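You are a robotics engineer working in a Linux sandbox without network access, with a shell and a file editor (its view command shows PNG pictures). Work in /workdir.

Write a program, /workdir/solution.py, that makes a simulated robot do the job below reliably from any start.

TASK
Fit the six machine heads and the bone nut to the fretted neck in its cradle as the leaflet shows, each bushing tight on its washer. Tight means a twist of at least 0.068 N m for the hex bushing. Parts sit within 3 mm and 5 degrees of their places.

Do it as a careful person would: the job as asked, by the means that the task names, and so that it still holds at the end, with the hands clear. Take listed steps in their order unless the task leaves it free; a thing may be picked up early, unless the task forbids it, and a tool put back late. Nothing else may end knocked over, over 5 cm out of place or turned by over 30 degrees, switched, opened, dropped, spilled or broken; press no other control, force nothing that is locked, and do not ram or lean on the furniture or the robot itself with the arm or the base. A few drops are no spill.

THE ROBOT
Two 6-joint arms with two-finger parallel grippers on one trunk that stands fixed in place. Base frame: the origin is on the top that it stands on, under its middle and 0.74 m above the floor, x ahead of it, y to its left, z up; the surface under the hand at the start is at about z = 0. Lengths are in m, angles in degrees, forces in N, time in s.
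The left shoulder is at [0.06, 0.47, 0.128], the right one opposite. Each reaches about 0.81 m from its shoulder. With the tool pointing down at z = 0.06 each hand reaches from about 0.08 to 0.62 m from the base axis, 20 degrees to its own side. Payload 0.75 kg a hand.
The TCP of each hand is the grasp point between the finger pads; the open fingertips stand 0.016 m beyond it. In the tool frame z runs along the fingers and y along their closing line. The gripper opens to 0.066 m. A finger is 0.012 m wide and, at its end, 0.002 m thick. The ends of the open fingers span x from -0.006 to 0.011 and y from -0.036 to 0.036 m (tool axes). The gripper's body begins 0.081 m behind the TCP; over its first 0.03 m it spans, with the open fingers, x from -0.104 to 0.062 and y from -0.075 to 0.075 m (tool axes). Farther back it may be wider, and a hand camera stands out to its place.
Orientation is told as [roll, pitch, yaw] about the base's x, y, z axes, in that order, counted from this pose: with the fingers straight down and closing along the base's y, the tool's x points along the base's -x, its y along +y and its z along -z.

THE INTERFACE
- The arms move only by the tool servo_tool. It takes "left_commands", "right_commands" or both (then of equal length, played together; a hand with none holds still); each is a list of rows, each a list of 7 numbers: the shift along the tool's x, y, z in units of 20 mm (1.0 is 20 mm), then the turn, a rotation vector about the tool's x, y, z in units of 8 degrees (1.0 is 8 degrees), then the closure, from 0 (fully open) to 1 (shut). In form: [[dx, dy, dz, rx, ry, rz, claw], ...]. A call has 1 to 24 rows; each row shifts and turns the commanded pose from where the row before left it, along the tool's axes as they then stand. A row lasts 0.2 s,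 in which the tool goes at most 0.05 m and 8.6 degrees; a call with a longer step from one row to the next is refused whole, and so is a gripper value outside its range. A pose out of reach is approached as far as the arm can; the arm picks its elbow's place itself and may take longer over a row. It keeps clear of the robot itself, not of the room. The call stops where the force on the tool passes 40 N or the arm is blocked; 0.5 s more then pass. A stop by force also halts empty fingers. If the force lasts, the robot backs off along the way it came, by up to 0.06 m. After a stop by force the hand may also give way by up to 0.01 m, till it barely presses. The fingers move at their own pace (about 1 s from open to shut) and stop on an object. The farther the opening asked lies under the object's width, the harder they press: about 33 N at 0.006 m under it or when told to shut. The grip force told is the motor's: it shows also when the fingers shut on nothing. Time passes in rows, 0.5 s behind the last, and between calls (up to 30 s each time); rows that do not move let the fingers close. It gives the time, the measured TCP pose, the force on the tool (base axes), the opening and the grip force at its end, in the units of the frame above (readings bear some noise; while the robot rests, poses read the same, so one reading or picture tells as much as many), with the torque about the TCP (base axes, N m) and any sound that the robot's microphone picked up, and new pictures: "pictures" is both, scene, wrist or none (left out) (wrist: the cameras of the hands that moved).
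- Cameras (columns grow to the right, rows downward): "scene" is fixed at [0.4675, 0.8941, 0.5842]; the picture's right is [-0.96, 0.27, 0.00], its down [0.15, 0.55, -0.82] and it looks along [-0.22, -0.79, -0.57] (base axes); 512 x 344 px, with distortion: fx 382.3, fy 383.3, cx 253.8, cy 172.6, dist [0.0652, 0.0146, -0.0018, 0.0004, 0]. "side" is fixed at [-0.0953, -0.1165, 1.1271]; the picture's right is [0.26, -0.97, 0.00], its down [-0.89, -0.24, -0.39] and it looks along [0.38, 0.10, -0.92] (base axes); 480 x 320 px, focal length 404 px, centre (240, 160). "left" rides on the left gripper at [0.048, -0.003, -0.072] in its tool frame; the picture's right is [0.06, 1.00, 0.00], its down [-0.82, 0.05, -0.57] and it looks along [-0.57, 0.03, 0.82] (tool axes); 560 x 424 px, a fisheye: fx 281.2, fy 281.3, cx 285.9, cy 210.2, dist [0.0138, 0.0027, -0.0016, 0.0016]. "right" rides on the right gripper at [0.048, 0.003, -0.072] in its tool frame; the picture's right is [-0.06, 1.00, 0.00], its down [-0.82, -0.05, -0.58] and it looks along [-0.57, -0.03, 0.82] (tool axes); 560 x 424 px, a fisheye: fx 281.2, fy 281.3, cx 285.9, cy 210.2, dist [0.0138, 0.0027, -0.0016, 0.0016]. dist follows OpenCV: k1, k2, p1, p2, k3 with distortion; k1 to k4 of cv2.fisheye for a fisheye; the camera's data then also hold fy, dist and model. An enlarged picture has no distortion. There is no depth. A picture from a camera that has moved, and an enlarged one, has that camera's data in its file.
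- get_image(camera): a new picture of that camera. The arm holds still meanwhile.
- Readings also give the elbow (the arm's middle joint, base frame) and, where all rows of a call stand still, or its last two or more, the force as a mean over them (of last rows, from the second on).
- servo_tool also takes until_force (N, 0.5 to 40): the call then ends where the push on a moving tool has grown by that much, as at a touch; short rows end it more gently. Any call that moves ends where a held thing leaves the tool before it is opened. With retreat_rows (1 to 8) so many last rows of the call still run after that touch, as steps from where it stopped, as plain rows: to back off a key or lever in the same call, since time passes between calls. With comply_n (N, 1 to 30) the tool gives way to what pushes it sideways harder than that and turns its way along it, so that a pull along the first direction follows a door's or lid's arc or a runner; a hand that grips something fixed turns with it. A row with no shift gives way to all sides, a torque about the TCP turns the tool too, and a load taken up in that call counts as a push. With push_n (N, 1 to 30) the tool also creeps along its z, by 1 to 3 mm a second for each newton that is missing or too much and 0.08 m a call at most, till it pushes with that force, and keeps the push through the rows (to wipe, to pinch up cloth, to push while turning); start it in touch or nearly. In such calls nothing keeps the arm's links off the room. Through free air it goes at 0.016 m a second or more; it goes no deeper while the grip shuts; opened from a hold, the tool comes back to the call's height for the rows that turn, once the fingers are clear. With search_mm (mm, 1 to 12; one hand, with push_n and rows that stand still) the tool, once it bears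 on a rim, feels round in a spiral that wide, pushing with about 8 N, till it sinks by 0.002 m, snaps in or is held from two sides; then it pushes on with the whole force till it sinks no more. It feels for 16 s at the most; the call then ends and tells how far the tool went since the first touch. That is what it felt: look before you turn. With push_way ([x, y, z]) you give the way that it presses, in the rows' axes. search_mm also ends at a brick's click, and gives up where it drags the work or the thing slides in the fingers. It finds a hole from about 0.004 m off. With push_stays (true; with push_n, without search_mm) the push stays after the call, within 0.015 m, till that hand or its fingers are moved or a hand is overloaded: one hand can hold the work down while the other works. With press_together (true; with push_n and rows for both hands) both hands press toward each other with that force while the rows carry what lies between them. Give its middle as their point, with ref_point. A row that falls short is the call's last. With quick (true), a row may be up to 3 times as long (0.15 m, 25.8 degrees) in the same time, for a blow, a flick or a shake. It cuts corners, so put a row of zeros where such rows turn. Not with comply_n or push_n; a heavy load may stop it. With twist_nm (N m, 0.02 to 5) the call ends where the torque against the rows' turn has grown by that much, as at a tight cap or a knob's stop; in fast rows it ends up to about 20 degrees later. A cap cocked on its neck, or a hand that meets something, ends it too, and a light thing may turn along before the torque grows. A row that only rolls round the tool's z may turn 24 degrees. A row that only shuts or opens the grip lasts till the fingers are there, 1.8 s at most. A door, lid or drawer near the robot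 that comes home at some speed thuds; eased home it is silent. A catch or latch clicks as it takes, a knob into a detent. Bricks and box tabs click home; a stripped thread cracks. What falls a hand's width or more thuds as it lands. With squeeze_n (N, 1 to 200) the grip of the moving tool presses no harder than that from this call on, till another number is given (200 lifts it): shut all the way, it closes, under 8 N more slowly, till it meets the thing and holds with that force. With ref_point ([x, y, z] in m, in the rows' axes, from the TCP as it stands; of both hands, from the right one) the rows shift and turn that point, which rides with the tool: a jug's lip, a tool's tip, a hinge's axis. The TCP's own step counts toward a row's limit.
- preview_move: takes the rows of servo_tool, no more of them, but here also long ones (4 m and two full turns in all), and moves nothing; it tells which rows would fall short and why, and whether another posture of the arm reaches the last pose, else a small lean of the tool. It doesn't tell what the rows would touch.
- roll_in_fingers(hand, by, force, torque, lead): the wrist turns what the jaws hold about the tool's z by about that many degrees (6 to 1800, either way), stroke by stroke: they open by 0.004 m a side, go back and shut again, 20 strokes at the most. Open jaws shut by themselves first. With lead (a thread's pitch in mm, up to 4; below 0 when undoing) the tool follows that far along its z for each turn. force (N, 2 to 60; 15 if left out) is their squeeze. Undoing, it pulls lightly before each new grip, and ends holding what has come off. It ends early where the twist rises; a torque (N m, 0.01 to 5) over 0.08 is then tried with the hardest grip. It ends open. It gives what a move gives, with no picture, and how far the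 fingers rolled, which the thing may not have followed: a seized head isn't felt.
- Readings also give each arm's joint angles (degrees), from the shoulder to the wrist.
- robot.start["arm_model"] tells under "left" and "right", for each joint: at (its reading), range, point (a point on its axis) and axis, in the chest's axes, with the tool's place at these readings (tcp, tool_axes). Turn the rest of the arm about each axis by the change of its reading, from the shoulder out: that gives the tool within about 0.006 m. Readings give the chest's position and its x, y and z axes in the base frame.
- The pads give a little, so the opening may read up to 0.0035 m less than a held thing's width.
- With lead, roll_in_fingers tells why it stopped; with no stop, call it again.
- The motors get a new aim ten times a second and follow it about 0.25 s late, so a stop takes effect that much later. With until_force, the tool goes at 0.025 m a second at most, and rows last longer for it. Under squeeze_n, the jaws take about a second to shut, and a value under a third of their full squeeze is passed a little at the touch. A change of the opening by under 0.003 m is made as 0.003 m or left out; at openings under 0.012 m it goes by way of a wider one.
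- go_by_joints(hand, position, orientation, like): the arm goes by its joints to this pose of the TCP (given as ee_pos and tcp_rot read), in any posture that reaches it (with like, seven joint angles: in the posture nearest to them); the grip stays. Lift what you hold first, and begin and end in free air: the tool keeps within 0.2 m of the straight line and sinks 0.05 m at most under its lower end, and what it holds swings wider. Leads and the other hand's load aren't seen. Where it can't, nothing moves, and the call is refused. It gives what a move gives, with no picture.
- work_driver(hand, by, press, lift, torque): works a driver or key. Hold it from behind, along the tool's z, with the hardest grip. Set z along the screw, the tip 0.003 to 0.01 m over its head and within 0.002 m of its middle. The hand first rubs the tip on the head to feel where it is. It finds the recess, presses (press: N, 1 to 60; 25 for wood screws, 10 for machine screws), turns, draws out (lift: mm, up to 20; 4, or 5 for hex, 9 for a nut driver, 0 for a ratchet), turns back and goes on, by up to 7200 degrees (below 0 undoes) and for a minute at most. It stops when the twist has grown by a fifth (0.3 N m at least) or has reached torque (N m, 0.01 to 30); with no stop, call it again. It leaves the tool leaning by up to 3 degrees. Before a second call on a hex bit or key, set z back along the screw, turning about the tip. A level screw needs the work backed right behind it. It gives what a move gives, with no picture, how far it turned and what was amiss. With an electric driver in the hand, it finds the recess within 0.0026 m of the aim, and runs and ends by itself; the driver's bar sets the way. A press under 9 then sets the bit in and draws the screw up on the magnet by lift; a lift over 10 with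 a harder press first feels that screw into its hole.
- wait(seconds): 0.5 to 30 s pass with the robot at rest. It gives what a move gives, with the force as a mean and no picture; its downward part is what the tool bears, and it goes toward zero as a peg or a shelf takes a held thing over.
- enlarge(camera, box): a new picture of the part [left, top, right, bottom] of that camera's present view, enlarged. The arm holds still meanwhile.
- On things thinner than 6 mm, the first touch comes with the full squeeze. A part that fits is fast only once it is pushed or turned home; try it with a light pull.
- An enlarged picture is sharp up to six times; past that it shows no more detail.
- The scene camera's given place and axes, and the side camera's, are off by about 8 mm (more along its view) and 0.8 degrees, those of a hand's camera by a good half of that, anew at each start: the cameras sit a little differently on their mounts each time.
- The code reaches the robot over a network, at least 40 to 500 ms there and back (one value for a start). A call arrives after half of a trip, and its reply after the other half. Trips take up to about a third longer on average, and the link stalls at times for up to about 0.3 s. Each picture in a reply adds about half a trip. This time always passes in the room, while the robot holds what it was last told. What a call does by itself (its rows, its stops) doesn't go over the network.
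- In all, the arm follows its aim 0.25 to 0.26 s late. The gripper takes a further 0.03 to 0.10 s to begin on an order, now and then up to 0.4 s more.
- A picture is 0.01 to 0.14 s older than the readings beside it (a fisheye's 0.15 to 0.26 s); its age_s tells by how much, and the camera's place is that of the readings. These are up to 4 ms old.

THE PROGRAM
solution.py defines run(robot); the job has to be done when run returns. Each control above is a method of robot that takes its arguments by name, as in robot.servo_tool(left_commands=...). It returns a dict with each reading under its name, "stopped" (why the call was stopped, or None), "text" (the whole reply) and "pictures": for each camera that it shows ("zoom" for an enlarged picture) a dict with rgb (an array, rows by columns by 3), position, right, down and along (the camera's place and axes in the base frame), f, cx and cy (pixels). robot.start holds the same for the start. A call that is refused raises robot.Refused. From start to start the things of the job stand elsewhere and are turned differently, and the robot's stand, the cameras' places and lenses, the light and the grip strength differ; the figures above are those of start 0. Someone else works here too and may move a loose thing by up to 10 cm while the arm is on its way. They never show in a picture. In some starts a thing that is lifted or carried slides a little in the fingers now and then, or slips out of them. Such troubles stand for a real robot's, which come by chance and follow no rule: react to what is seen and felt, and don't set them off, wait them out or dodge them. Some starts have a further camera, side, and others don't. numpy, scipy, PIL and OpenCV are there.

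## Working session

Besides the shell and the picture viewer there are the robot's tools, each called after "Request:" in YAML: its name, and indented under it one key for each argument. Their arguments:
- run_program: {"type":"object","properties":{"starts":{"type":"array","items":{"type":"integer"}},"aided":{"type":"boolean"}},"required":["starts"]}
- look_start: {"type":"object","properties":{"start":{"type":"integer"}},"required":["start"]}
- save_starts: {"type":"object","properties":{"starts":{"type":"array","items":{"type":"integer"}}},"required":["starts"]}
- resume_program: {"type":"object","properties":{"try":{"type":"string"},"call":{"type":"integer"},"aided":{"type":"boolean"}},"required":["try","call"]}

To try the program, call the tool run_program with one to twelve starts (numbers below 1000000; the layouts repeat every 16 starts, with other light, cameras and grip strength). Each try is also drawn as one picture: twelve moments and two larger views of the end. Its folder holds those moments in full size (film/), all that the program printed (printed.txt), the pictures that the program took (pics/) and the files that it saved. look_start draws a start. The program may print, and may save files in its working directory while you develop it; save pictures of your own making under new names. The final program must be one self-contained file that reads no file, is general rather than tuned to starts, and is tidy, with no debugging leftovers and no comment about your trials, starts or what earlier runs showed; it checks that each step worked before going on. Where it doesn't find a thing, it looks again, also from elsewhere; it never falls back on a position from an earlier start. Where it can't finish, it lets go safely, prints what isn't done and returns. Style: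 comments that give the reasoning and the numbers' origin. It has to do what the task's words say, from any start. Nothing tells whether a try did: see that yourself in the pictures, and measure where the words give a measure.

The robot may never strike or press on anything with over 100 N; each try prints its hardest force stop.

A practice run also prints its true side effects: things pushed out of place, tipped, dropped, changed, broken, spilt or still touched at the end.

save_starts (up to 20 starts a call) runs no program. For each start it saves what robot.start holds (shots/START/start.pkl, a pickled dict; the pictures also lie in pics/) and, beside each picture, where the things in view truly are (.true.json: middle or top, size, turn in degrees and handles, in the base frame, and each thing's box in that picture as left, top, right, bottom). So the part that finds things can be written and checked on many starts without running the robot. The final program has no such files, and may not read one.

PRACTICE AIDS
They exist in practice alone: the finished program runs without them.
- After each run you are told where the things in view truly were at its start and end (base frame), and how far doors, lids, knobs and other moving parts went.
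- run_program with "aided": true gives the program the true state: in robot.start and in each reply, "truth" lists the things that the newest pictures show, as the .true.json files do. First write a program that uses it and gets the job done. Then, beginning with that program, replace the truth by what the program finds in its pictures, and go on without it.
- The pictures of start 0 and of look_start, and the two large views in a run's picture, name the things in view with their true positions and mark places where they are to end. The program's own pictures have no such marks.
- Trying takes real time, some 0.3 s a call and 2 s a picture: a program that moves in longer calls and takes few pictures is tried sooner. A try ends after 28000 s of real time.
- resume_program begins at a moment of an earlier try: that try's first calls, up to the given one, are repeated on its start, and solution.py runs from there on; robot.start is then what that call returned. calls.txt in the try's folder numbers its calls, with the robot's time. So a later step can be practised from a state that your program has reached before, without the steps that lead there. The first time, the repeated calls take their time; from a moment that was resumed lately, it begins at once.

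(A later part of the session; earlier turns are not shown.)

```bash
cd /workdir; wc -l dev/*.py; ls; ls runs | tail -20
```

```text
    81 dev/a_base.py
   330 dev/b_vision.py
   212 dev/c_arm.py
   142 dev/d_parts.py
    69 dev/dbg.py
    45 dev/e_calib.py
   165 dev/f_find.py
   125 dev/g_bench.py
    88 dev/h_plan.py
   232 dev/i_hands.py
   279 dev/j_job.py
    33 dev/kin.py
    10 dev/mont.py
     6 dev/show.py
     7 dev/sumry.py
    84 dev/y_note.py
  1908 total
dev
from.sh
mk.sh
pics
res.sh
runs
shots
solution.py
start0
tmp
014_start10
015_start10
016_start10
017_start10
018_start10
019_start10
020_start13
021_start1
021_start2
022_start1
023_start1
024_start1
024_start13
024_start2
025_start14
025_start15
025_start2
025_start3
025_start5
025_start6
```

```bash
cd /workdir; cat dev/a_base.py dev/c_arm.py
```

```text
import copy
import functools
import itertools

import cv2
import numpy as np
from scipy.optimize import least_squares
from scipy.spatial import ConvexHull
from scipy.spatial.transform import Rotation

# Lengths are in mm and poses are 4 x 4 matrices throughout; only the calls to the robot use metres.
X, Y, Z = np.eye(3)
DOWN = np.diag([-1.0, 1.0, -1.0])  # the tool's axes at roll = pitch = yaw = 0


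class Failed(Exception):
    """A step that cannot be done."""


class Mishap(Exception):
    """An attempt that went wrong; the step can be tried again."""


def unit(v):
    return np.asarray(v, float) / np.linalg.norm(v)


def turn(axis, degrees=None):
    """Rotation matrix about an axis, or from a rotation vector in radians."""
    vector = np.asarray(axis, float) if degrees is None else unit(axis) * np.radians(degrees)
    return cv2.Rodrigues(vector)[0]


def turn_vector(rotation):
    return Rotation.from_matrix(rotation).as_rotvec()


def pose(place=(0, 0, 0), rotation=np.eye(3)):
    result = np.eye(4)
    result[:3, :3], result[:3, 3] = rotation, place
    return result


def inverse(frame):
    return pose(-frame[:3, :3].T @ frame[:3, 3], frame[:3, :3].T)


def apply(frame, points):
    return np.asarray(points, float) @ frame[:3, :3].T + frame[:3, 3]


def shifted(frame, shift):
    return pose(frame[:3, 3] + shift, frame[:3, :3])


def square_up(rotation):
    u, _, v = np.linalg.svd(rotation)
    return u @ v


def between(a, b, part):
    swing = turn_vector(b[:3, :3] @ a[:3, :3].T)
    return pose(a[:3, 3] + part * (b[:3, 3] - a[:3, 3]), turn(swing * part) @ a[:3, :3])


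def gap(a, b):
    """Distance and angle (degrees) between two poses."""
    return np.linalg.norm(a[:3, 3] - b[:3, 3]), np.degrees(np.linalg.norm(turn_vector(a[:3, :3] @ b[:3, :3].T)))


def heading(vector):
    return np.degrees(np.arctan2(vector[1], vector[0]))


def wrap(degrees, period=360.0):
    return (degrees + period / 2) % period - period / 2


def tool_axes(yaw, lean=0.0):
    """Fingers down, the camera looking toward the heading yaw; a positive lean swings the fingertips that way."""
    return turn(Z, yaw) @ turn(Y, -lean) @ DOWN


# ---------------------------------------------------------------- the arms

OPEN = 66.0  # the gripper's widest opening
ELBOW_LEAD = np.degrees(np.arctan2(60, 300))  # the elbow stands 60 mm ahead of the upper arm's 300 mm line
# The joints' ranges with some degrees to spare. The wrist only bends down, and keeps off its straight, singular pose.
LOWEST = np.array([-170.0, -95, 6, -130, 14, -168])
HIGHEST = np.array([170.0, 66, 170, 130, 122, 168])
# How many degrees friction makes each joint trail its command, from the waist to the roll (measured on the arm).
SLACK = np.array([0.15, 0.62, 0.43, 0.24, 0.29, 0.12])
STALL = 5.5  # friction holds the shoulder back by up to 4 mm more than its slack; beyond this, something is in the way
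STILL = np.zeros(6)


class Arm:
    """One arm. Its joints are waist, shoulder, elbow, forearm roll, wrist bend and tool roll, in degrees."""

    def __init__(self, robot, side):
        self.robot, self.side = robot, side
        model = robot.start["arm_model"][side]
        points = 1000 * np.array(model["point"])
        self.shoulder = points[1] + 1000 * np.array(robot.start["chest position"])
        self.upper, self.fore, self.hand = (np.linalg.norm(a - b) for a, b in (
            (points[3], points[1]), (points[5], points[3]), (1000 * np.array(model["tcp"]), points[5])))
        self.offsets = np.zeros(6)  # true joint angles less the read ones
        self.note(robot.start)
        self.lens = View(robot.start["pictures"][side])
        self.eye = inverse(self.read) @ self.lens.told  # the camera in the tool's frame
        self.aim = self.joints.copy()  # where the command is believed to stand
        self.sides = np.zeros(6)  # the way that each joint went last
        self.claw = max(0.0, 1 - self.opening / OPEN)

    def note(self, reply):
        self.reply = reply
        axes = Rotation.from_euler("xyz", reply[self.side + "_tcp_rot"], degrees=True).as_matrix() @ DOWN
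        self.read = pose(1000 * np.array(reply[self.side + "_ee_pos"]), axes)
        self.joints = self.angles(self.read)
        self.opening = 1000 * reply[self.side + "_grip_width"]
        self.force = np.array(reply[self.side + "_ft_force"])

    def links(self, joints):
        """The tool's pose, and each joint's axis and a point on it."""
        waist = turn(Z, joints[0])
        elbow = self.shoulder + self.upper * waist @ turn(Y, joints[1] + ELBOW_LEAD)[:, 2]
        forearm = waist @ turn(Y, joints[1] + joints[2])
        wrist = elbow + self.fore * forearm[:, 2]
        rolled = forearm @ turn(Z, joints[3])
        tool = rolled @ turn(Y, joints[4]) @ turn(Z, joints[5])
        axes = np.array([Z, waist[:, 1], waist[:, 1], forearm[:, 2], rolled[:, 1], tool[:, 2]])
        return pose(wrist + self.hand * tool[:, 2], tool), axes, np.array([self.shoulder] * 2 + [elbow] + [wrist] * 3)

    def forward(self, joints):
        return self.links(joints)[0]

    def rates(self, joints, point):
        """The shift of a point of the hand and the hand's turn (radians) for one degree of each joint."""
        _, axes, points = self.links(joints)
        return np.radians(np.vstack([np.cross(axes, point - points).T, axes.T]))

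    def angles(self, tool):
        """The joints for a pose of the tool; beyond its reach the elbow comes out straight, below its range."""
        wrist = tool[:3, 3] - self.hand * tool[:3, 2] - self.shoulder
        waist = heading(wrist)
        bend = np.arccos(np.clip((wrist @ wrist - self.upper ** 2 - self.fore ** 2) / (2 * self.upper * self.fore), -1, 1))
        upper = np.arctan2(np.hypot(*wrist[:2]), wrist[2]) - np.arctan2(self.fore * np.sin(bend), self.upper + self.fore * np.cos(bend))
        rest = (turn(Z, waist) @ turn(Y, np.degrees(upper + bend))).T @ tool[:3, :3]
        elbow = np.degrees(bend) + ELBOW_LEAD if bend > 0 else 0.0
        return np.array([waist, np.degrees(upper) - ELBOW_LEAD, elbow, heading(rest[:2, 2]),
                         np.degrees(np.arccos(np.clip(rest[2, 2], -1, 1))), heading([-rest[2, 0], rest[2, 1]])])

    @property
    def tool(self):
        return self.forward(self.joints + self.offsets)

    def joints_for(self, tool):
        return self.angles(tool) - self.offsets

    def reaches(self, tool):
        joints = self.joints_for(tool)
        return bool(np.all((joints >= LOWEST) & (joints <= HIGHEST)))

    def call(self, rows, **options):
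        """Plays rows of six numbers with the present claw, and tells why they stopped, if they did."""
        commands = {self.side + "_commands": [[*map(float, row), self.claw] for row in rows]}
        self.note(self.robot.servo_tool(**commands, **options))
        if self.reply["stopped"] or "push_n" in options:
            self.aim, self.sides = self.joints.copy(), np.zeros(6)
        return self.reply["stopped"]

    def send(self, path, rest=0, **options):
        """Leads the command through a list of joint angles, a row each, and then rests for some rows."""
        frames = [self.forward(joints) for joints in [self.aim, *path]]
        steps = [inverse(a) @ b for a, b in zip(frames, frames[1:])]
        rows = [np.r_[step[:3, 3] / 20, np.degrees(turn_vector(step[:3, :3])) / 8] for step in steps] + [STILL] * rest
        for first in range(0, len(rows), 24):
            stop = self.call(rows[first:first + 24], **options)
            if stop:
                return stop
        self.aim = np.array([self.aim, *path][-1])
        return None

    def follow(self, tools, step=45.0, **options):
        """Moves the joints through poses of the tool in rows of step mm at most, leading each joint by its slack."""
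        before, last, path, aim = self.joints, self.joints, [], self.aim
        for goal in map(self.joints_for, tools):
            self.sides = np.where(np.abs(goal - last) > 0.15, np.sign(goal - last), self.sides)
            lead = goal + SLACK * self.sides
            count = 1
            while True:
                part = np.linspace(aim, lead, count + 1)
                frames = [self.forward(joints) for joints in part]
                excess = max(np.max(np.divide(gap(a, b), (step, 8.3))) for a, b in zip(frames, frames[1:]))
                if excess <= 1:
                    break
                count = max(count + 1, int(count * excess))
            path += list(part[1:])
            last, aim = goal, lead
        stop = self.send(path, **options)
        if not stop:
            # Rows are relative, so errors in the belief would add up; but a joint that ran trails by just its slack.
            self.aim = np.where(np.abs(self.joints - before) > 2, self.joints + SLACK * self.sides, self.aim)
        return stop

    def steer(self, point, goal, wide):
        """The turns of the first three joints that take a point of the hand to a goal, and the shoulder's mm a degree.

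        The waist and the elbow are left alone where the shoulder would swing the point past the goal within wide mm.
        """
        here = apply(self.tool, point)
        rates = self.rates(self.joints + self.offsets, here)[:3, :3]
        lever, change = np.linalg.norm(rates[:, 1]), np.linalg.solve(rates, goal - here)
        change[np.abs(change) * np.linalg.norm(np.cross(rates.T, rates[:, 1] / lever), axis=1) <= wide] = 0
        change[1] = (goal - here - rates @ change) @ rates[:, 1] / lever ** 2
        return change, lever

    def nudge(self, change):
        """Turns the first three joints a little.

        A joint that is left at the edge of its slack slips on by chance, so all but the shoulder end in the middle of it.
        """
        change = np.r_[change, 0, 0, 0]
        rest = np.array([0, np.sign(change[1]) or self.sides[1], 0, 0, 0, 0])
        sides = np.where(change, np.sign(change), rest)
        lead, self.sides = self.aim + change + 0.8 * SLACK * (sides - self.sides), rest
        return self.send([lead] if np.all(sides == rest) else [lead, lead, lead + 0.8 * SLACK * (rest - sides)])

    def settle(self, point, goal, wide, high, over=0.0, tries=8):
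        """Brings a point of the hand within wide and high mm of the goal, or of the place over mm before it on the
        shoulder's arc. Each try lands about 0.5 mm off, by chance. It gives up where something bars the way down."""
        lead = 0.0
        for attempt in range(tries):
            ease, height = 1 + 0.08 * attempt, apply(self.tool, point)[2]
            change, lever = self.steer(point, goal, wide * ease)
            change[1] -= over / lever
            change[1] *= abs(change[1]) * lever > high * ease
            if not change.any() or lead > STALL:
                return None
            stop = self.nudge(0.8 * change)
            if stop:
                return stop
            lead = max(0.0, lead + 0.8 * change[1] * lever - height + apply(self.tool, point)[2]) * (change[1] >= 0)

    def roll(self, degrees, **options):
        """Turns the last joint alone, clockwise as the hand sees it; such a row may turn 24 degrees."""
        count = 1 + int(abs(degrees) / 24)
        self.aim[5] += degrees
        return self.call([[0, 0, 0, 0, 0, degrees / count / 8]] * count, **options)

    def twist(self):
        """The torque in N m with which the hand turns something clockwise."""
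        return -np.dot(self.reply[self.side + "_ft_torque"], self.read[:3, 2])

    def push(self, force):
        """Presses straight down for a moment."""
        return self.call([STILL] * 4, push_n=force, push_way=(-self.tool[2, :3]).tolist())

    def over(self, tool, point, height):
        """The pose with a point of the hand that much higher and the wrist's joints the same."""
        joints, goal = self.angles(tool), apply(tool, point) + Z * height
        for _ in range(3):
            here = apply(self.forward(joints), point)
            joints[:3] += np.linalg.solve(self.rates(joints, here)[:3, :3], goal - here)
        return self.forward(joints)

    def set_opening(self, width, squeeze=200):
        self.claw = float(np.clip(1 - width / OPEN, 0, 1))
        self.call([STILL], squeeze_n=squeeze)

    def screens(self):
        """The fingers, as far as they stand in the camera's way."""
        return [solid.moved(self.tool) for solid in finger_solids(self.opening, 85)]

    def sights(self, point):
        """Whether a point shows in this hand's picture as it stands."""
        self.lens.frame = self.tool @ self.eye
        return bool(self.lens.holds(self.lens.project(point), 10))

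    def look(self, point=None, radius=None):
        """The whole picture of this hand's camera, or an enlarged one of the ball about a point."""
        self.lens.frame = self.tool @ self.eye
        if point is None:
            return View(self.robot.get_image(camera=self.side)["pictures"][self.side], self.lens.frame)
        half = np.clip(radius / np.linalg.norm(point - self.lens.frame[:3, 3]) * self.lens.focal[0], 30, 150)
        middle = np.clip(self.lens.project(point), half, self.lens.size - half)
        box = [int(corner) for corner in np.r_[middle - half, middle + half]]
        return View(self.robot.enlarge(camera=self.side, box=box)["pictures"]["zoom"], self.lens.frame)

    def viewpoint(self, point, distance, yaw, lean=0.0, off=15.0):
        """The tool's pose in which the camera sees the point from that far, off degrees ahead of the fingers' way."""
        axes = tool_axes(yaw, lean)
        return pose(point - axes @ (distance * turn(Y, -off)[:, 2] + self.eye[:3, 3]), axes)
```

```bash
cd /workdir; cat dev/b_vision.py dev/d_parts.py
```

```text
# ---------------------------------------------------------------- pictures and shapes

class View:
    """One picture with its lens, and the camera's pose in the frame that the caller works in."""

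    def __init__(self, picture, frame=None):
        self.rgb = np.asarray(picture["rgb"])
        self.told = pose(1000 * np.asarray(picture["position"]),
                         square_up(np.array([picture["right"], picture["down"], picture["along"]]).T))
        self.frame = self.told if frame is None else frame
        self.focal = np.array([picture["f"], picture.get("fy", picture["f"])])
        self.centre = np.array([picture["cx"], picture["cy"]])
        self.fisheye = picture.get("model") == "fisheye"
        self.dist = np.asarray(picture.get("dist", np.zeros(4)), float)
        self.size = np.array(self.rgb.shape[1::-1])
        self.blurred, self.sloped = {}, {}

    def pixels(self, local):
        """Pixels of points given in the camera's own axes."""
        local = np.asarray(local, float)
        if self.fisheye:
            side = np.hypot(local[..., 0], local[..., 1]) + 1e-9
            angle = np.arctan2(side, local[..., 2])
            flat = local[..., :2] * (angle * np.polyval(np.r_[self.dist[::-1], 1], angle ** 2) / side)[..., None]
        else:
            flat = local[..., :2] / np.maximum(local[..., 2:], 1e-3)
        return flat * self.focal + self.centre

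    def project(self, points):
        return self.pixels(apply(inverse(self.frame), points))

    def rays(self, pixels):
        flat = (np.asarray(pixels, float) - self.centre) / self.focal
        if self.fisheye:
            bent = np.linalg.norm(flat, axis=-1, keepdims=True) + 1e-9
            angle = bent
            for _ in range(4):
                angle = bent / np.polyval(np.r_[self.dist[::-1], 1], angle ** 2)
            local = np.concatenate([flat / bent * np.sin(angle), np.cos(angle)], axis=-1)
        else:
            local = np.concatenate([flat, np.ones_like(flat[..., :1])], axis=-1)
        return local / np.linalg.norm(local, axis=-1, keepdims=True) @ self.frame[:3, :3].T

    def on_level(self, pixels, height):
        rays, eye = self.rays(pixels), self.frame[:3, 3]
        return eye + rays * (height - eye[2]) / np.minimum(rays[..., 2:], -1e-3)

    def holds(self, pixels, margin=0):
        return np.all((pixels >= margin) & (pixels <= self.size - 1 - margin), axis=-1)

    def tones(self, blur):
        """Log colours: an edge then has the same step under any exposure."""
        if blur not in self.blurred:
            self.blurred[blur] = cv2.GaussianBlur(np.log(self.rgb.astype(np.float32) + 25), (0, 0), blur)
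        return self.blurred[blur]

    def slopes(self, blur):
        """The tones' slopes to the right and downward, scaled to the height of the step that makes them."""
        if blur not in self.sloped:
            self.sloped[blur] = [cv2.Sobel(self.tones(blur), cv2.CV_32F, dx, 1 - dx, scale=1.8 * np.hypot(blur, 1) / 8)
                                 for dx in (1, 0)]
        return self.sloped[blur]


def sample(image, pixels):
    pixels = np.asarray(pixels, np.float32)
    flat = pixels.reshape(pixels.shape[0], -1, 2)
    values = cv2.remap(image, flat[..., 0], flat[..., 1], cv2.INTER_LINEAR, borderMode=cv2.BORDER_REPLICATE)
    return values.reshape(pixels.shape[:-1] + image.shape[2:])


def circle(radius, height, at=(0, 0), sides=32):
    angle = np.arange(sides) * 2 * np.pi / sides
    return np.c_[at[0] + radius * np.cos(angle), at[1] + radius * np.sin(angle), np.full(sides, float(height))]


def oblong(half_x, half_y, radius, height, at=(0, 0)):
    """Outline of a rectangle with rounded corners."""
    steps = np.linspace(0, np.pi / 2, 6) if radius else np.zeros(1)
    corners = [np.c_[sx * (half_x - radius) + radius * np.cos(steps + k * np.pi / 2),
                     sy * (half_y - radius) + radius * np.sin(steps + k * np.pi / 2)]
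               for k, (sx, sy) in enumerate([(1, 1), (-1, 1), (-1, -1), (1, -1)])]
    outline = np.vstack(corners) + at
    return np.c_[outline, np.full(len(outline), float(height))]


class Solid:
    """The convex body between two outlines with equally many corners."""

    def __init__(self, low, high):
        self.low, self.high = np.asarray(low, float), np.asarray(high, float)
        self.middle = (self.low.mean(0) + self.high.mean(0)) / 2
        ahead = np.roll(self.low + self.high, -1, 0) - (self.low + self.high)
        normals = [np.cross(ahead, self.high - self.low)]
        normals += [np.cross(ring - ring.mean(0), np.roll(ring, -1, 0) - ring.mean(0)).sum(0)[None]
                    for ring in (self.low, self.high)]
        self.normals = np.vstack(normals)
        self.normals /= np.linalg.norm(self.normals, axis=1, keepdims=True)
        anchors = np.vstack([self.low, self.low[:1], self.high[:1]])
        self.normals *= np.sign(np.sum((anchors - self.middle) * self.normals, axis=1))[:, None]
        self.limits = np.sum(anchors * self.normals, axis=1)

    def moved(self, frame):
        return Solid(apply(frame, self.low), apply(frame, self.high))

    def shrunk(self, by):
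        smaller = copy.copy(self)
        smaller.limits = self.limits - by
        return smaller

    def hides(self, points, eye, grow=-0.03):
        """Which of the lines of sight from the points to the eye pass through the body."""
        room = self.limits + grow - points @ self.normals.T
        rate = (eye - points) @ self.normals.T
        reach = room / np.where(np.abs(rate) < 1e-9, 1e-9, rate)
        enter = np.where(rate <= -1e-9, reach, 0).max(1)
        leave = np.where(rate > -1e-9, reach, 1).min(1)
        return enter < leave

    def clearance(self, points):
        """A lower bound of the points' distance from the body, below 0 inside it."""
        return (points @ self.normals.T - self.limits).max(-1)

    def upright_edges(self, eye):
        """The edges between the outlines that show: sharp ones and those on the silhouette."""
        sides, facing = self.normals[:-2], self.normals[:-2] @ eye > self.limits[:-2]
        sharp = np.sum(sides * np.roll(sides, 1, 0), axis=1) < np.cos(np.radians(28))
        chosen = sharp | (facing != np.roll(facing, 1))
        return np.stack([self.low[chosen], self.high[chosen]], axis=1)


def segments(line, closed=True):
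    line = np.asarray(line, float)
    pairs = np.stack([line, np.roll(line, -1, 0)], axis=1)
    return pairs if closed else pairs[:-1]


class Shape:
    """What a part shows of itself: solids, which also hide what is behind them, and lines on their surface.

    Blocks only hide. A line may have a facing: it then shows only to an eye on that side.
    """

    def __init__(self, solids=(), lines=(), facings=(), blocks=()):
        self.solids, self.lines, self.facings, self.blocks = list(solids), list(lines), list(facings), list(blocks)

    def draw(self, pairs, facing=(0, 0, 0)):
        pairs = np.asarray(pairs, float).reshape(-1, 2, 3)
        self.lines.append(pairs)
        self.facings.append(np.broadcast_to(np.asarray(facing, float), (len(pairs), 3)))
        return self

    def stack(self, outlines, drawn=None):
        """Adds the solids between successive outlines; drawn tells which outlines are edges (all, if left out)."""
        self.solids += [Solid(a, b) for a, b in zip(outlines, outlines[1:])]
        for k in range(len(outlines)) if drawn is None else drawn:
            self.draw(segments(outlines[k]))
        return self

    def hollow(self, outlines, skip=None):
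        """Adds the outlines of a recess, from the rim down: each shows where the wall above it faces the eye."""
        for k, ring in enumerate(outlines):
            pairs = segments(ring)
            facing = np.zeros((len(pairs), 3))
            if k:
                facing = np.cross(pairs[:, 1] - pairs[:, 0], ring - outlines[k - 1])
                facing *= np.sign(np.sum(facing[:, :2] * (ring.mean(0) - pairs.mean(1))[:, :2], axis=1))[:, None]
            keep = np.ones(len(pairs), bool) if skip is None else ~skip(pairs)
            self.draw(pairs[keep], facing[keep])
        return self

    def moved(self, frame):
        return Shape([s.moved(frame) for s in self.solids], [apply(frame, line) for line in self.lines],
                     [facing @ frame[:3, :3].T for facing in self.facings], [s.moved(frame) for s in self.blocks])

    def __add__(self, other):
        return Shape(self.solids + other.solids, self.lines + other.lines, self.facings + other.facings,
                     self.blocks + other.blocks)

    def bodies(self):
        return self.solids + self.blocks

    def corners(self):
        return np.vstack([line.reshape(-1, 3) for line in self.lines])

    def edges(self, eye, step):
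        """Points about step apart on the edges that the eye sees, and the edges' directions there."""
        pairs = np.vstack(self.lines)
        pairs = pairs[np.sum(np.vstack(self.facings) * (eye - pairs[:, 0]), axis=1) >= 0]
        pairs = np.vstack([pairs] + [solid.upright_edges(eye) for solid in self.solids])
        along = pairs[:, 1] - pairs[:, 0]
        length = np.linalg.norm(along, axis=1) + 1e-9
        ends = np.cumsum(length)
        marks = np.arange(step / 2, ends[-1], step)
        index = np.searchsorted(ends, marks)
        points = pairs[index, 1] - along[index] * ((ends[index] - marks) / length[index])[:, None]
        seen = np.ones(len(points), bool)
        for solid in self.bodies():
            seen[seen] = ~solid.hides(points[seen], eye)
        return points[seen], (along / length[:, None])[index[seen]]


# ---------------------------------------------------------------- fitting a shape's edges to pictures

EDGE_STEP = 0.035  # the least step in log colour that counts as an edge; the grain makes about 0.01


class Trace:
    """The visible edge points of a shape in one view, and the edges of the picture found across them."""

    def __init__(self, view, shape, frame, screens, spacing=7.0):
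        self.view = view
        eye = view.frame[:3, 3]
        local_eye = apply(inverse(frame), eye)
        self.scale = view.focal[0] / np.linalg.norm(local_eye - shape.corners().mean(0))  # pixels a mm
        points, along = shape.edges(local_eye, spacing / self.scale)
        world = apply(frame, points)
        keep = view.holds(view.project(world), 4) & (apply(inverse(view.frame), world)[:, 2] > 20)
        for solid in screens:
            keep[keep] = ~solid.hides(world[keep], eye, grow=0.4)
        points, along, world = points[keep], along[keep], world[keep]
        self.pixels = view.project(world)
        tangent = view.project(apply(frame, points + 0.05 * along)) - self.pixels
        length = np.linalg.norm(tangent, axis=1)
        keep = length > 0.01 * self.scale  # an edge seen end on tells nothing
        self.points, self.pixels = points[keep], self.pixels[keep]
        self.tangent = tangent[keep] / length[keep, None]
        self.normal = self.tangent[:, ::-1] * [1, -1]

    def search(self, reach):
        """Keeps the offsets and strengths of the four best edges within reach pixels across each point."""
        stride = max(0.5, reach / 16)
        blur = float(np.clip(round(stride * 2) / 2, 1.0, 3.0))
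        offsets = np.arange(-18, 19) * stride
        spots = (self.pixels[:, None, None] + offsets[None, :, None, None] * self.normal[:, None, None]
                 + np.array([-2.5, 0, 2.5])[None, None, :, None] * self.tangent[:, None, None])
        profile = sample(self.view.tones(blur), spots).mean(2)
        slope = np.linalg.norm(profile[:, 2:] - profile[:, :-2], axis=2) / (2 * stride) * 1.8 * np.hypot(blur, 1)
        before, here, after = slope[:, :-2], slope[:, 1:-1], slope[:, 2:]
        peak = np.where((here >= before) & (here > after), here, 0)
        place = offsets[2:-2] + stride * np.clip((after - before) / (4 * here - 2 * before - 2 * after + 1e-9), -1, 1)
        best = np.argsort(-np.minimum(peak, 0.25) * np.exp(-(place / reach) ** 2) - 0.01 * peak, axis=1)[:, :4]
        self.offsets, self.strength = np.take_along_axis(place, best, 1), np.take_along_axis(peak, best, 1)

    def misses(self, frame, width):
        """Each point's distance in pixels from the edges within about width of it, and how much that counts.

        Chamfers make parallel edges, so all near ones pull at first; as width shrinks, the nearest is left.
        """
        moved = np.sum((self.view.project(apply(frame, self.points)) - self.pixels) * self.normal, axis=1)
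        miss = moved[:, None] - self.offsets
        pull = np.clip((self.strength - 0.5 * EDGE_STEP) / (4 * EDGE_STEP), 0, 1) * np.exp(-0.5 * (miss / width) ** 2)
        total = pull.sum(1) + 1e-9
        return np.sum(pull * miss, axis=1) / total, total / (total + 0.25)

    def rates(self, frame, pivot):
        """How the points' distances change with a shift of the part and a turn about the pivot."""
        world = apply(frame, self.points)
        here = self.view.project(world)
        shift = np.stack([np.sum((self.view.project(world + 0.01 * axis) - here) * self.normal, axis=1) / 0.01
                          for axis in (X, Y, Z)], axis=1)
        return np.c_[shift, np.cross(world - pivot, shift)]

    def best_shift(self, reach, steps=22):
        """The shift in the picture, up to reach pixels, that lays most points on edges, and their share."""
        stride = max(1.5, reach / steps)
        line = np.arange(-reach, reach + stride / 2, stride)
        shifts = np.stack(np.meshgrid(line, line), axis=-1).reshape(-1, 2)
        some = slice(None, None, max(1, len(self.pixels) // 160))
        spots = self.pixels[some, None] + shifts[None]
        across = [sample(slope, spots) for slope in self.view.slopes(float(np.clip(round(stride), 1.0, 4.0)))]
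        normal, tangent = self.normal[some, None], self.tangent[some, None]
        square = np.linalg.norm(across[0] * normal[..., :1] + across[1] * normal[..., 1:], axis=2)
        askew = np.linalg.norm(across[0] * tangent[..., :1] + across[1] * tangent[..., 1:], axis=2)
        score = (np.tanh(np.maximum(square - askew, 0) / (3 * EDGE_STEP)) * self.view.holds(spots)).mean(0)
        best = np.argmax(score * (1 - 0.15 * np.sum(shifts ** 2, axis=1) / reach ** 2))
        return shifts[best], score[best]


class Fit:
    def __init__(self, frame, share=0.0, count=0, spread=None):
        self.frame, self.share, self.count = frame, share, count
        self.spread = np.eye(6) * 1e4 if spread is None else spread  # covariance of shift and turn


def fit(views, shape, guess, slack, screens=None, hunt=0.0, reach=1.5, start=None):
    """The pose of a shape that lays its edges on those of the pictures.

    slack: how far the guess may be off, as three mm and three degrees along the work axes.
    screens: for each view, the solids that may hide the shape. hunt, reach: mm of the coarse and the fine search.
    """
    screens = screens or [[] for _ in views]
    middle = shape.corners().mean(0)
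    firmness = np.diag(1 / np.r_[slack[:3], np.radians(slack[3:])] ** 2)
    frame = guess if start is None else start
    if hunt:
        trace = Trace(views[0], shape, frame, screens[0])
        if len(trace.points) < 12:
            return Fit(frame)
        shift, _ = trace.best_shift(hunt * trace.scale)
        eye, spot = views[0].frame[:3, 3], trace.pixels.mean(0)
        frame = shifted(frame, (views[0].rays(spot + shift) - views[0].rays(spot))
                        * np.linalg.norm(apply(frame, trace.points.mean(0)) - eye))
    for stage in (1.0, 0.6, 0.35, 0.2, 0.1, 0.0):
        traces = [Trace(view, shape, frame, screen) for view, screen in zip(views, screens)]
        traces = [trace for trace in traces if len(trace.points) >= 6]
        if not traces:
            return Fit(frame)
        widths = [max(1.1, 0.6 * stage * reach * trace.scale) for trace in traces]
        for trace, width in zip(traces, widths):
            trace.search(max(6.0, 3 * width))
        for _ in range(5):
            pivot = apply(frame, middle)
            off = np.r_[pivot - apply(guess, middle), turn_vector(frame[:3, :3] @ guess[:3, :3].T)]
            matrix, pull, near = firmness.copy(), firmness @ off, []
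            for trace, width in zip(traces, widths):
                miss, weight = trace.misses(frame, width)
                near.append(weight / 0.8)
                # Neighbouring points err together, so each counts as if it were 1.4 widths unsure.
                weight = weight / (1.4 * width) ** 2
                rates = trace.rates(frame, pivot)
                matrix += rates.T @ (rates * weight[:, None])
                pull += rates.T @ (miss * weight)
            step = -1.3 * np.linalg.solve(matrix, pull)
            swing = turn(step[3:])
            frame = pose(pivot + step[:3] + swing @ (frame[:3, 3] - pivot), swing @ frame[:3, :3])
    near = np.concatenate(near)
    return Fit(frame, near.mean(), len(near), np.linalg.inv(matrix))


# ---------------------------------------------------------------- the shapes, as measured in close-up pictures

TIP = 16.0  # the fingertips stand this far beyond the TCP
PAD = 3.75  # and their middle this far along the tool's x
NEST_TOP = 27.0
POSTS = [np.array([x, y, 0.0]) for y in (-40, 0, 40) for x in (-20, 20)]  # about the middle of the nest and of the holes


def finger_solids(opening, length):
    """The last mm of the fingers: 10 by 1.5 mm at the tip, wider and thicker farther up."""
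    def outline(side, up):
        xs = (PAD - 5 - 0.361 * up, PAD + 5 + 0.19 * up)
        ys = (side * (opening / 2 - 0.12 + 0.106 * up), side * (opening / 2 + 1.37 + 0.476 * up))
        return [[xs[i], ys[k], TIP - up] for i, k in ((0, 0), (1, 0), (1, 1), (0, 1))]
    return [Solid(outline(side, 0), outline(side, length)) for side in (-1, 1)]


def finger_shape(opening):
    solids = finger_solids(opening, 30)
    return Shape(solids).draw([segments(solid.low) for solid in solids])


def block_points(xs, ys, zs, step):
    lines = [np.linspace(low, high, 2 + int((high - low) / step)) for low, high in (xs, ys, zs)]
    points = np.stack(np.meshgrid(*lines), axis=-1).reshape(-1, 3)
    return points[((points == points.min(0)) | (points == points.max(0))).any(1)]


# The rail, the camera, the gripper's motor and the wrist, each with 5 mm to spare.
HAND_BODY = np.vstack([block_points(*spans, 18) for spans in (
    ((-38, 38), (-80, 80), (-103, -68)), ((33, 67), (-20, 20), (-105, -64)), ((-109, -35), (-31, 31), (-140, -90)),
    ((-40, 40), (-40, 40), (-250, -140)))])


@functools.lru_cache(None)
def hand_points(opening):
    """Points all over the hand at a whole number of mm of opening, closer together toward the fingertips."""
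    points = [HAND_BODY]
    for up in (0.01, 2, 4, 7, 10, 14, 19, 25, 32, 40, 50, 61, 72):
        for finger in finger_solids(opening, up):
            low, high = finger.high.min(0), finger.high.max(0) + X * up / 7  # the fingers bulge toward the camera
            points.append(block_points(*zip(low, high), 5 + up / 8))
    return np.unique(np.vstack(points), axis=0)


def head_shape():
    """Origin under the post; the button points along x."""
    shape = Shape().stack([oblong(11, 10, 3.2, 0), oblong(11, 10, 3.2, 9.75), oblong(9.8, 8.8, 2, 11)])
    post = [(4.7, 11), (4.7, 14.3), (3, 16.5), (3, 32.9), (2.25, 35), (3, 37), (3, 38.6), (2, 40)]
    shape.stack([circle(radius, height) for radius, height in post], drawn=[0, 7])
    shape.stack([oblong(7, 9, 5.2, 2.9, (30, -4)), oblong(7, 9, 5.2, 7, (30, -4)), oblong(6, 8, 4.2, 8, (30, -4))])
    stem = [circle(1.75, x, (-4, 5), 16)[:, [2, 0, 1]] for x in (11, 23)]
    return shape.stack(stem, drawn=[])


def bushing_shape():
    """Origin under the hex, which is 10 mm across its flats; the thread points along -z."""
    shape = Shape().stack([circle(5.77, 0, sides=6), circle(5.77, 4.5, sides=6)])
    shape.stack([circle(3.45, -8.45), circle(3.75, -8.15), circle(3.75, 0)], drawn=[0])
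    return shape.draw(segments(circle(3.05, 4.5)))


def washer_shape():
    """Origin in the middle of its underside."""
    shape = Shape(blocks=[Solid(circle(7.4, 0.1), circle(6.5, 1.4))])
    return shape.draw([segments(circle(radius, height)) for radius, height in ((7.5, 0.1), (6.6, 1.5), (4.95, 1.5))])


def nest_shape():
    """Origin in the middle of the nest's top, y toward the near end of the cradle."""
    shape = Shape().draw(segments(oblong(39, 66.1, 3.3, 0)))
    foot = segments(oblong(39, 66.1, 3.3, -13))
    shape.draw(foot, np.cross(foot[:, 1] - foot[:, 0], Z))
    for x, y, _ in POSTS:
        side = np.sign(x)
        groove = y - 4 * side

        def in_groove(pairs):
            return (np.abs(pairs[:, :, 1].mean(1) - groove) < 5) & (side * pairs[:, :, 0].mean(1) > 28)
        shape.hollow([oblong(11.7, 10.75, 2.7, height, (x, y)) for height in (-0.3, -5.4)], in_groove)
        shape.draw([[[31.7 * side, groove + d, -0.4], [39 * side, groove + d, -0.4]] for d in (-3.73, 3.73)])
    return shape.draw(segments([[-51.7, -200, -13.2], [-51.7, 86.8, -13.2], [51.7, 86.8, -13.2], [51.7, -200, -13.2]], False))


def ends_of(rows, height):
    """The outline of a body that is symmetric about y, from (half width, y) pairs."""
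    return np.array([[x, y, height] for x, y in rows] + [[-x, y, height] for x, y in rows[::-1] if x], float)


def box(half_x, ys, zs):
    return Solid(*(ends_of([(half_x, y) for y in ys], z) for z in zs))


HEADSTOCK = [(22, -84), (26.9, -72), (35.3, -60), (36.3, 63.2), (22, 74.2), (0, 81)]
HEADSTOCK_TOP, FRETBOARD_TOP = 14.0, 28.15
SLOT = np.array([0, -98.9, 24.1])  # the middle of the nut slot's floor; the slot is 5.67 mm wide
HEEL = -572.0


def neck_half_width(y):
    return np.interp(y, [HEEL, SLOT[1]], [28, 20.65])


def neck_shape():
    """Origin on the back, amid the six holes; y points to the headstock's tip."""
    top = ends_of(HEADSTOCK, HEADSTOCK_TOP)
    shape = Shape(blocks=[Solid(ends_of(HEADSTOCK[2:], 0), ends_of(HEADSTOCK[2:], HEADSTOCK_TOP - 0.1))])
    shape.draw(segments(top, False)).draw([segments(circle(5.05, HEADSTOCK_TOP, post)) for post in POSTS])
    for near, far in ((-89.85, -96.07), (-101.74, -150)):
        rows = [(neck_half_width(y), y) for y in (far, near)]
        shape.blocks.append(Solid(ends_of(rows, 22.5), ends_of(rows, FRETBOARD_TOP - 0.1)))
        shape.draw(segments(ends_of(rows, FRETBOARD_TOP), far > -100))
    return shape


def fretboard_shape(near, far):
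    """The fretboard's edges and frets between two places along the neck; the scale is 648 mm."""
    shape = Shape().draw([[[side * neck_half_width(y), y, FRETBOARD_TOP] for y in (near, far)] for side in (-1, 1)])
    for y in -101.74 - 648 * (1 - 2 ** (-np.arange(1, 22) / 12)):
        if far < y < near:
            shape.draw([[[side * (neck_half_width(y) - 1), y + d, FRETBOARD_TOP + 0.3] for side in (-1, 1)] for d in (-1.08, 1.08)])
    return shape


def nut_shape():
    """Origin in the middle of its underside, x along it; six string slots cross its top."""
    shape = Shape().stack([oblong(21, 2.49, 0.64, 0.3), oblong(21, 2.49, 0.64, 9.4)])
    return shape.draw([[[x + d, y, 9.95] for y in (-2.3, 2.3)] for x in np.arange(-17.5, 18, 7) for d in (-0.45, 0.45)], Z)


PEGS = [np.array([-19.85, y, 17.0]) for y in np.arange(-85, 86, 34)]  # where the washers rest on the strip


def strip_shape():
    return Shape().stack([oblong(38, 105, 1, 0), oblong(38, 105, 1, 8.06)])


def leaflet_shape():
    """Origin under the left end of its lower edge; it leans back along x."""
    return Shape().draw(segments([[0, -424, 4], [0, 0, 4], [147, 0, 266], [147, -424, 266]]))
```

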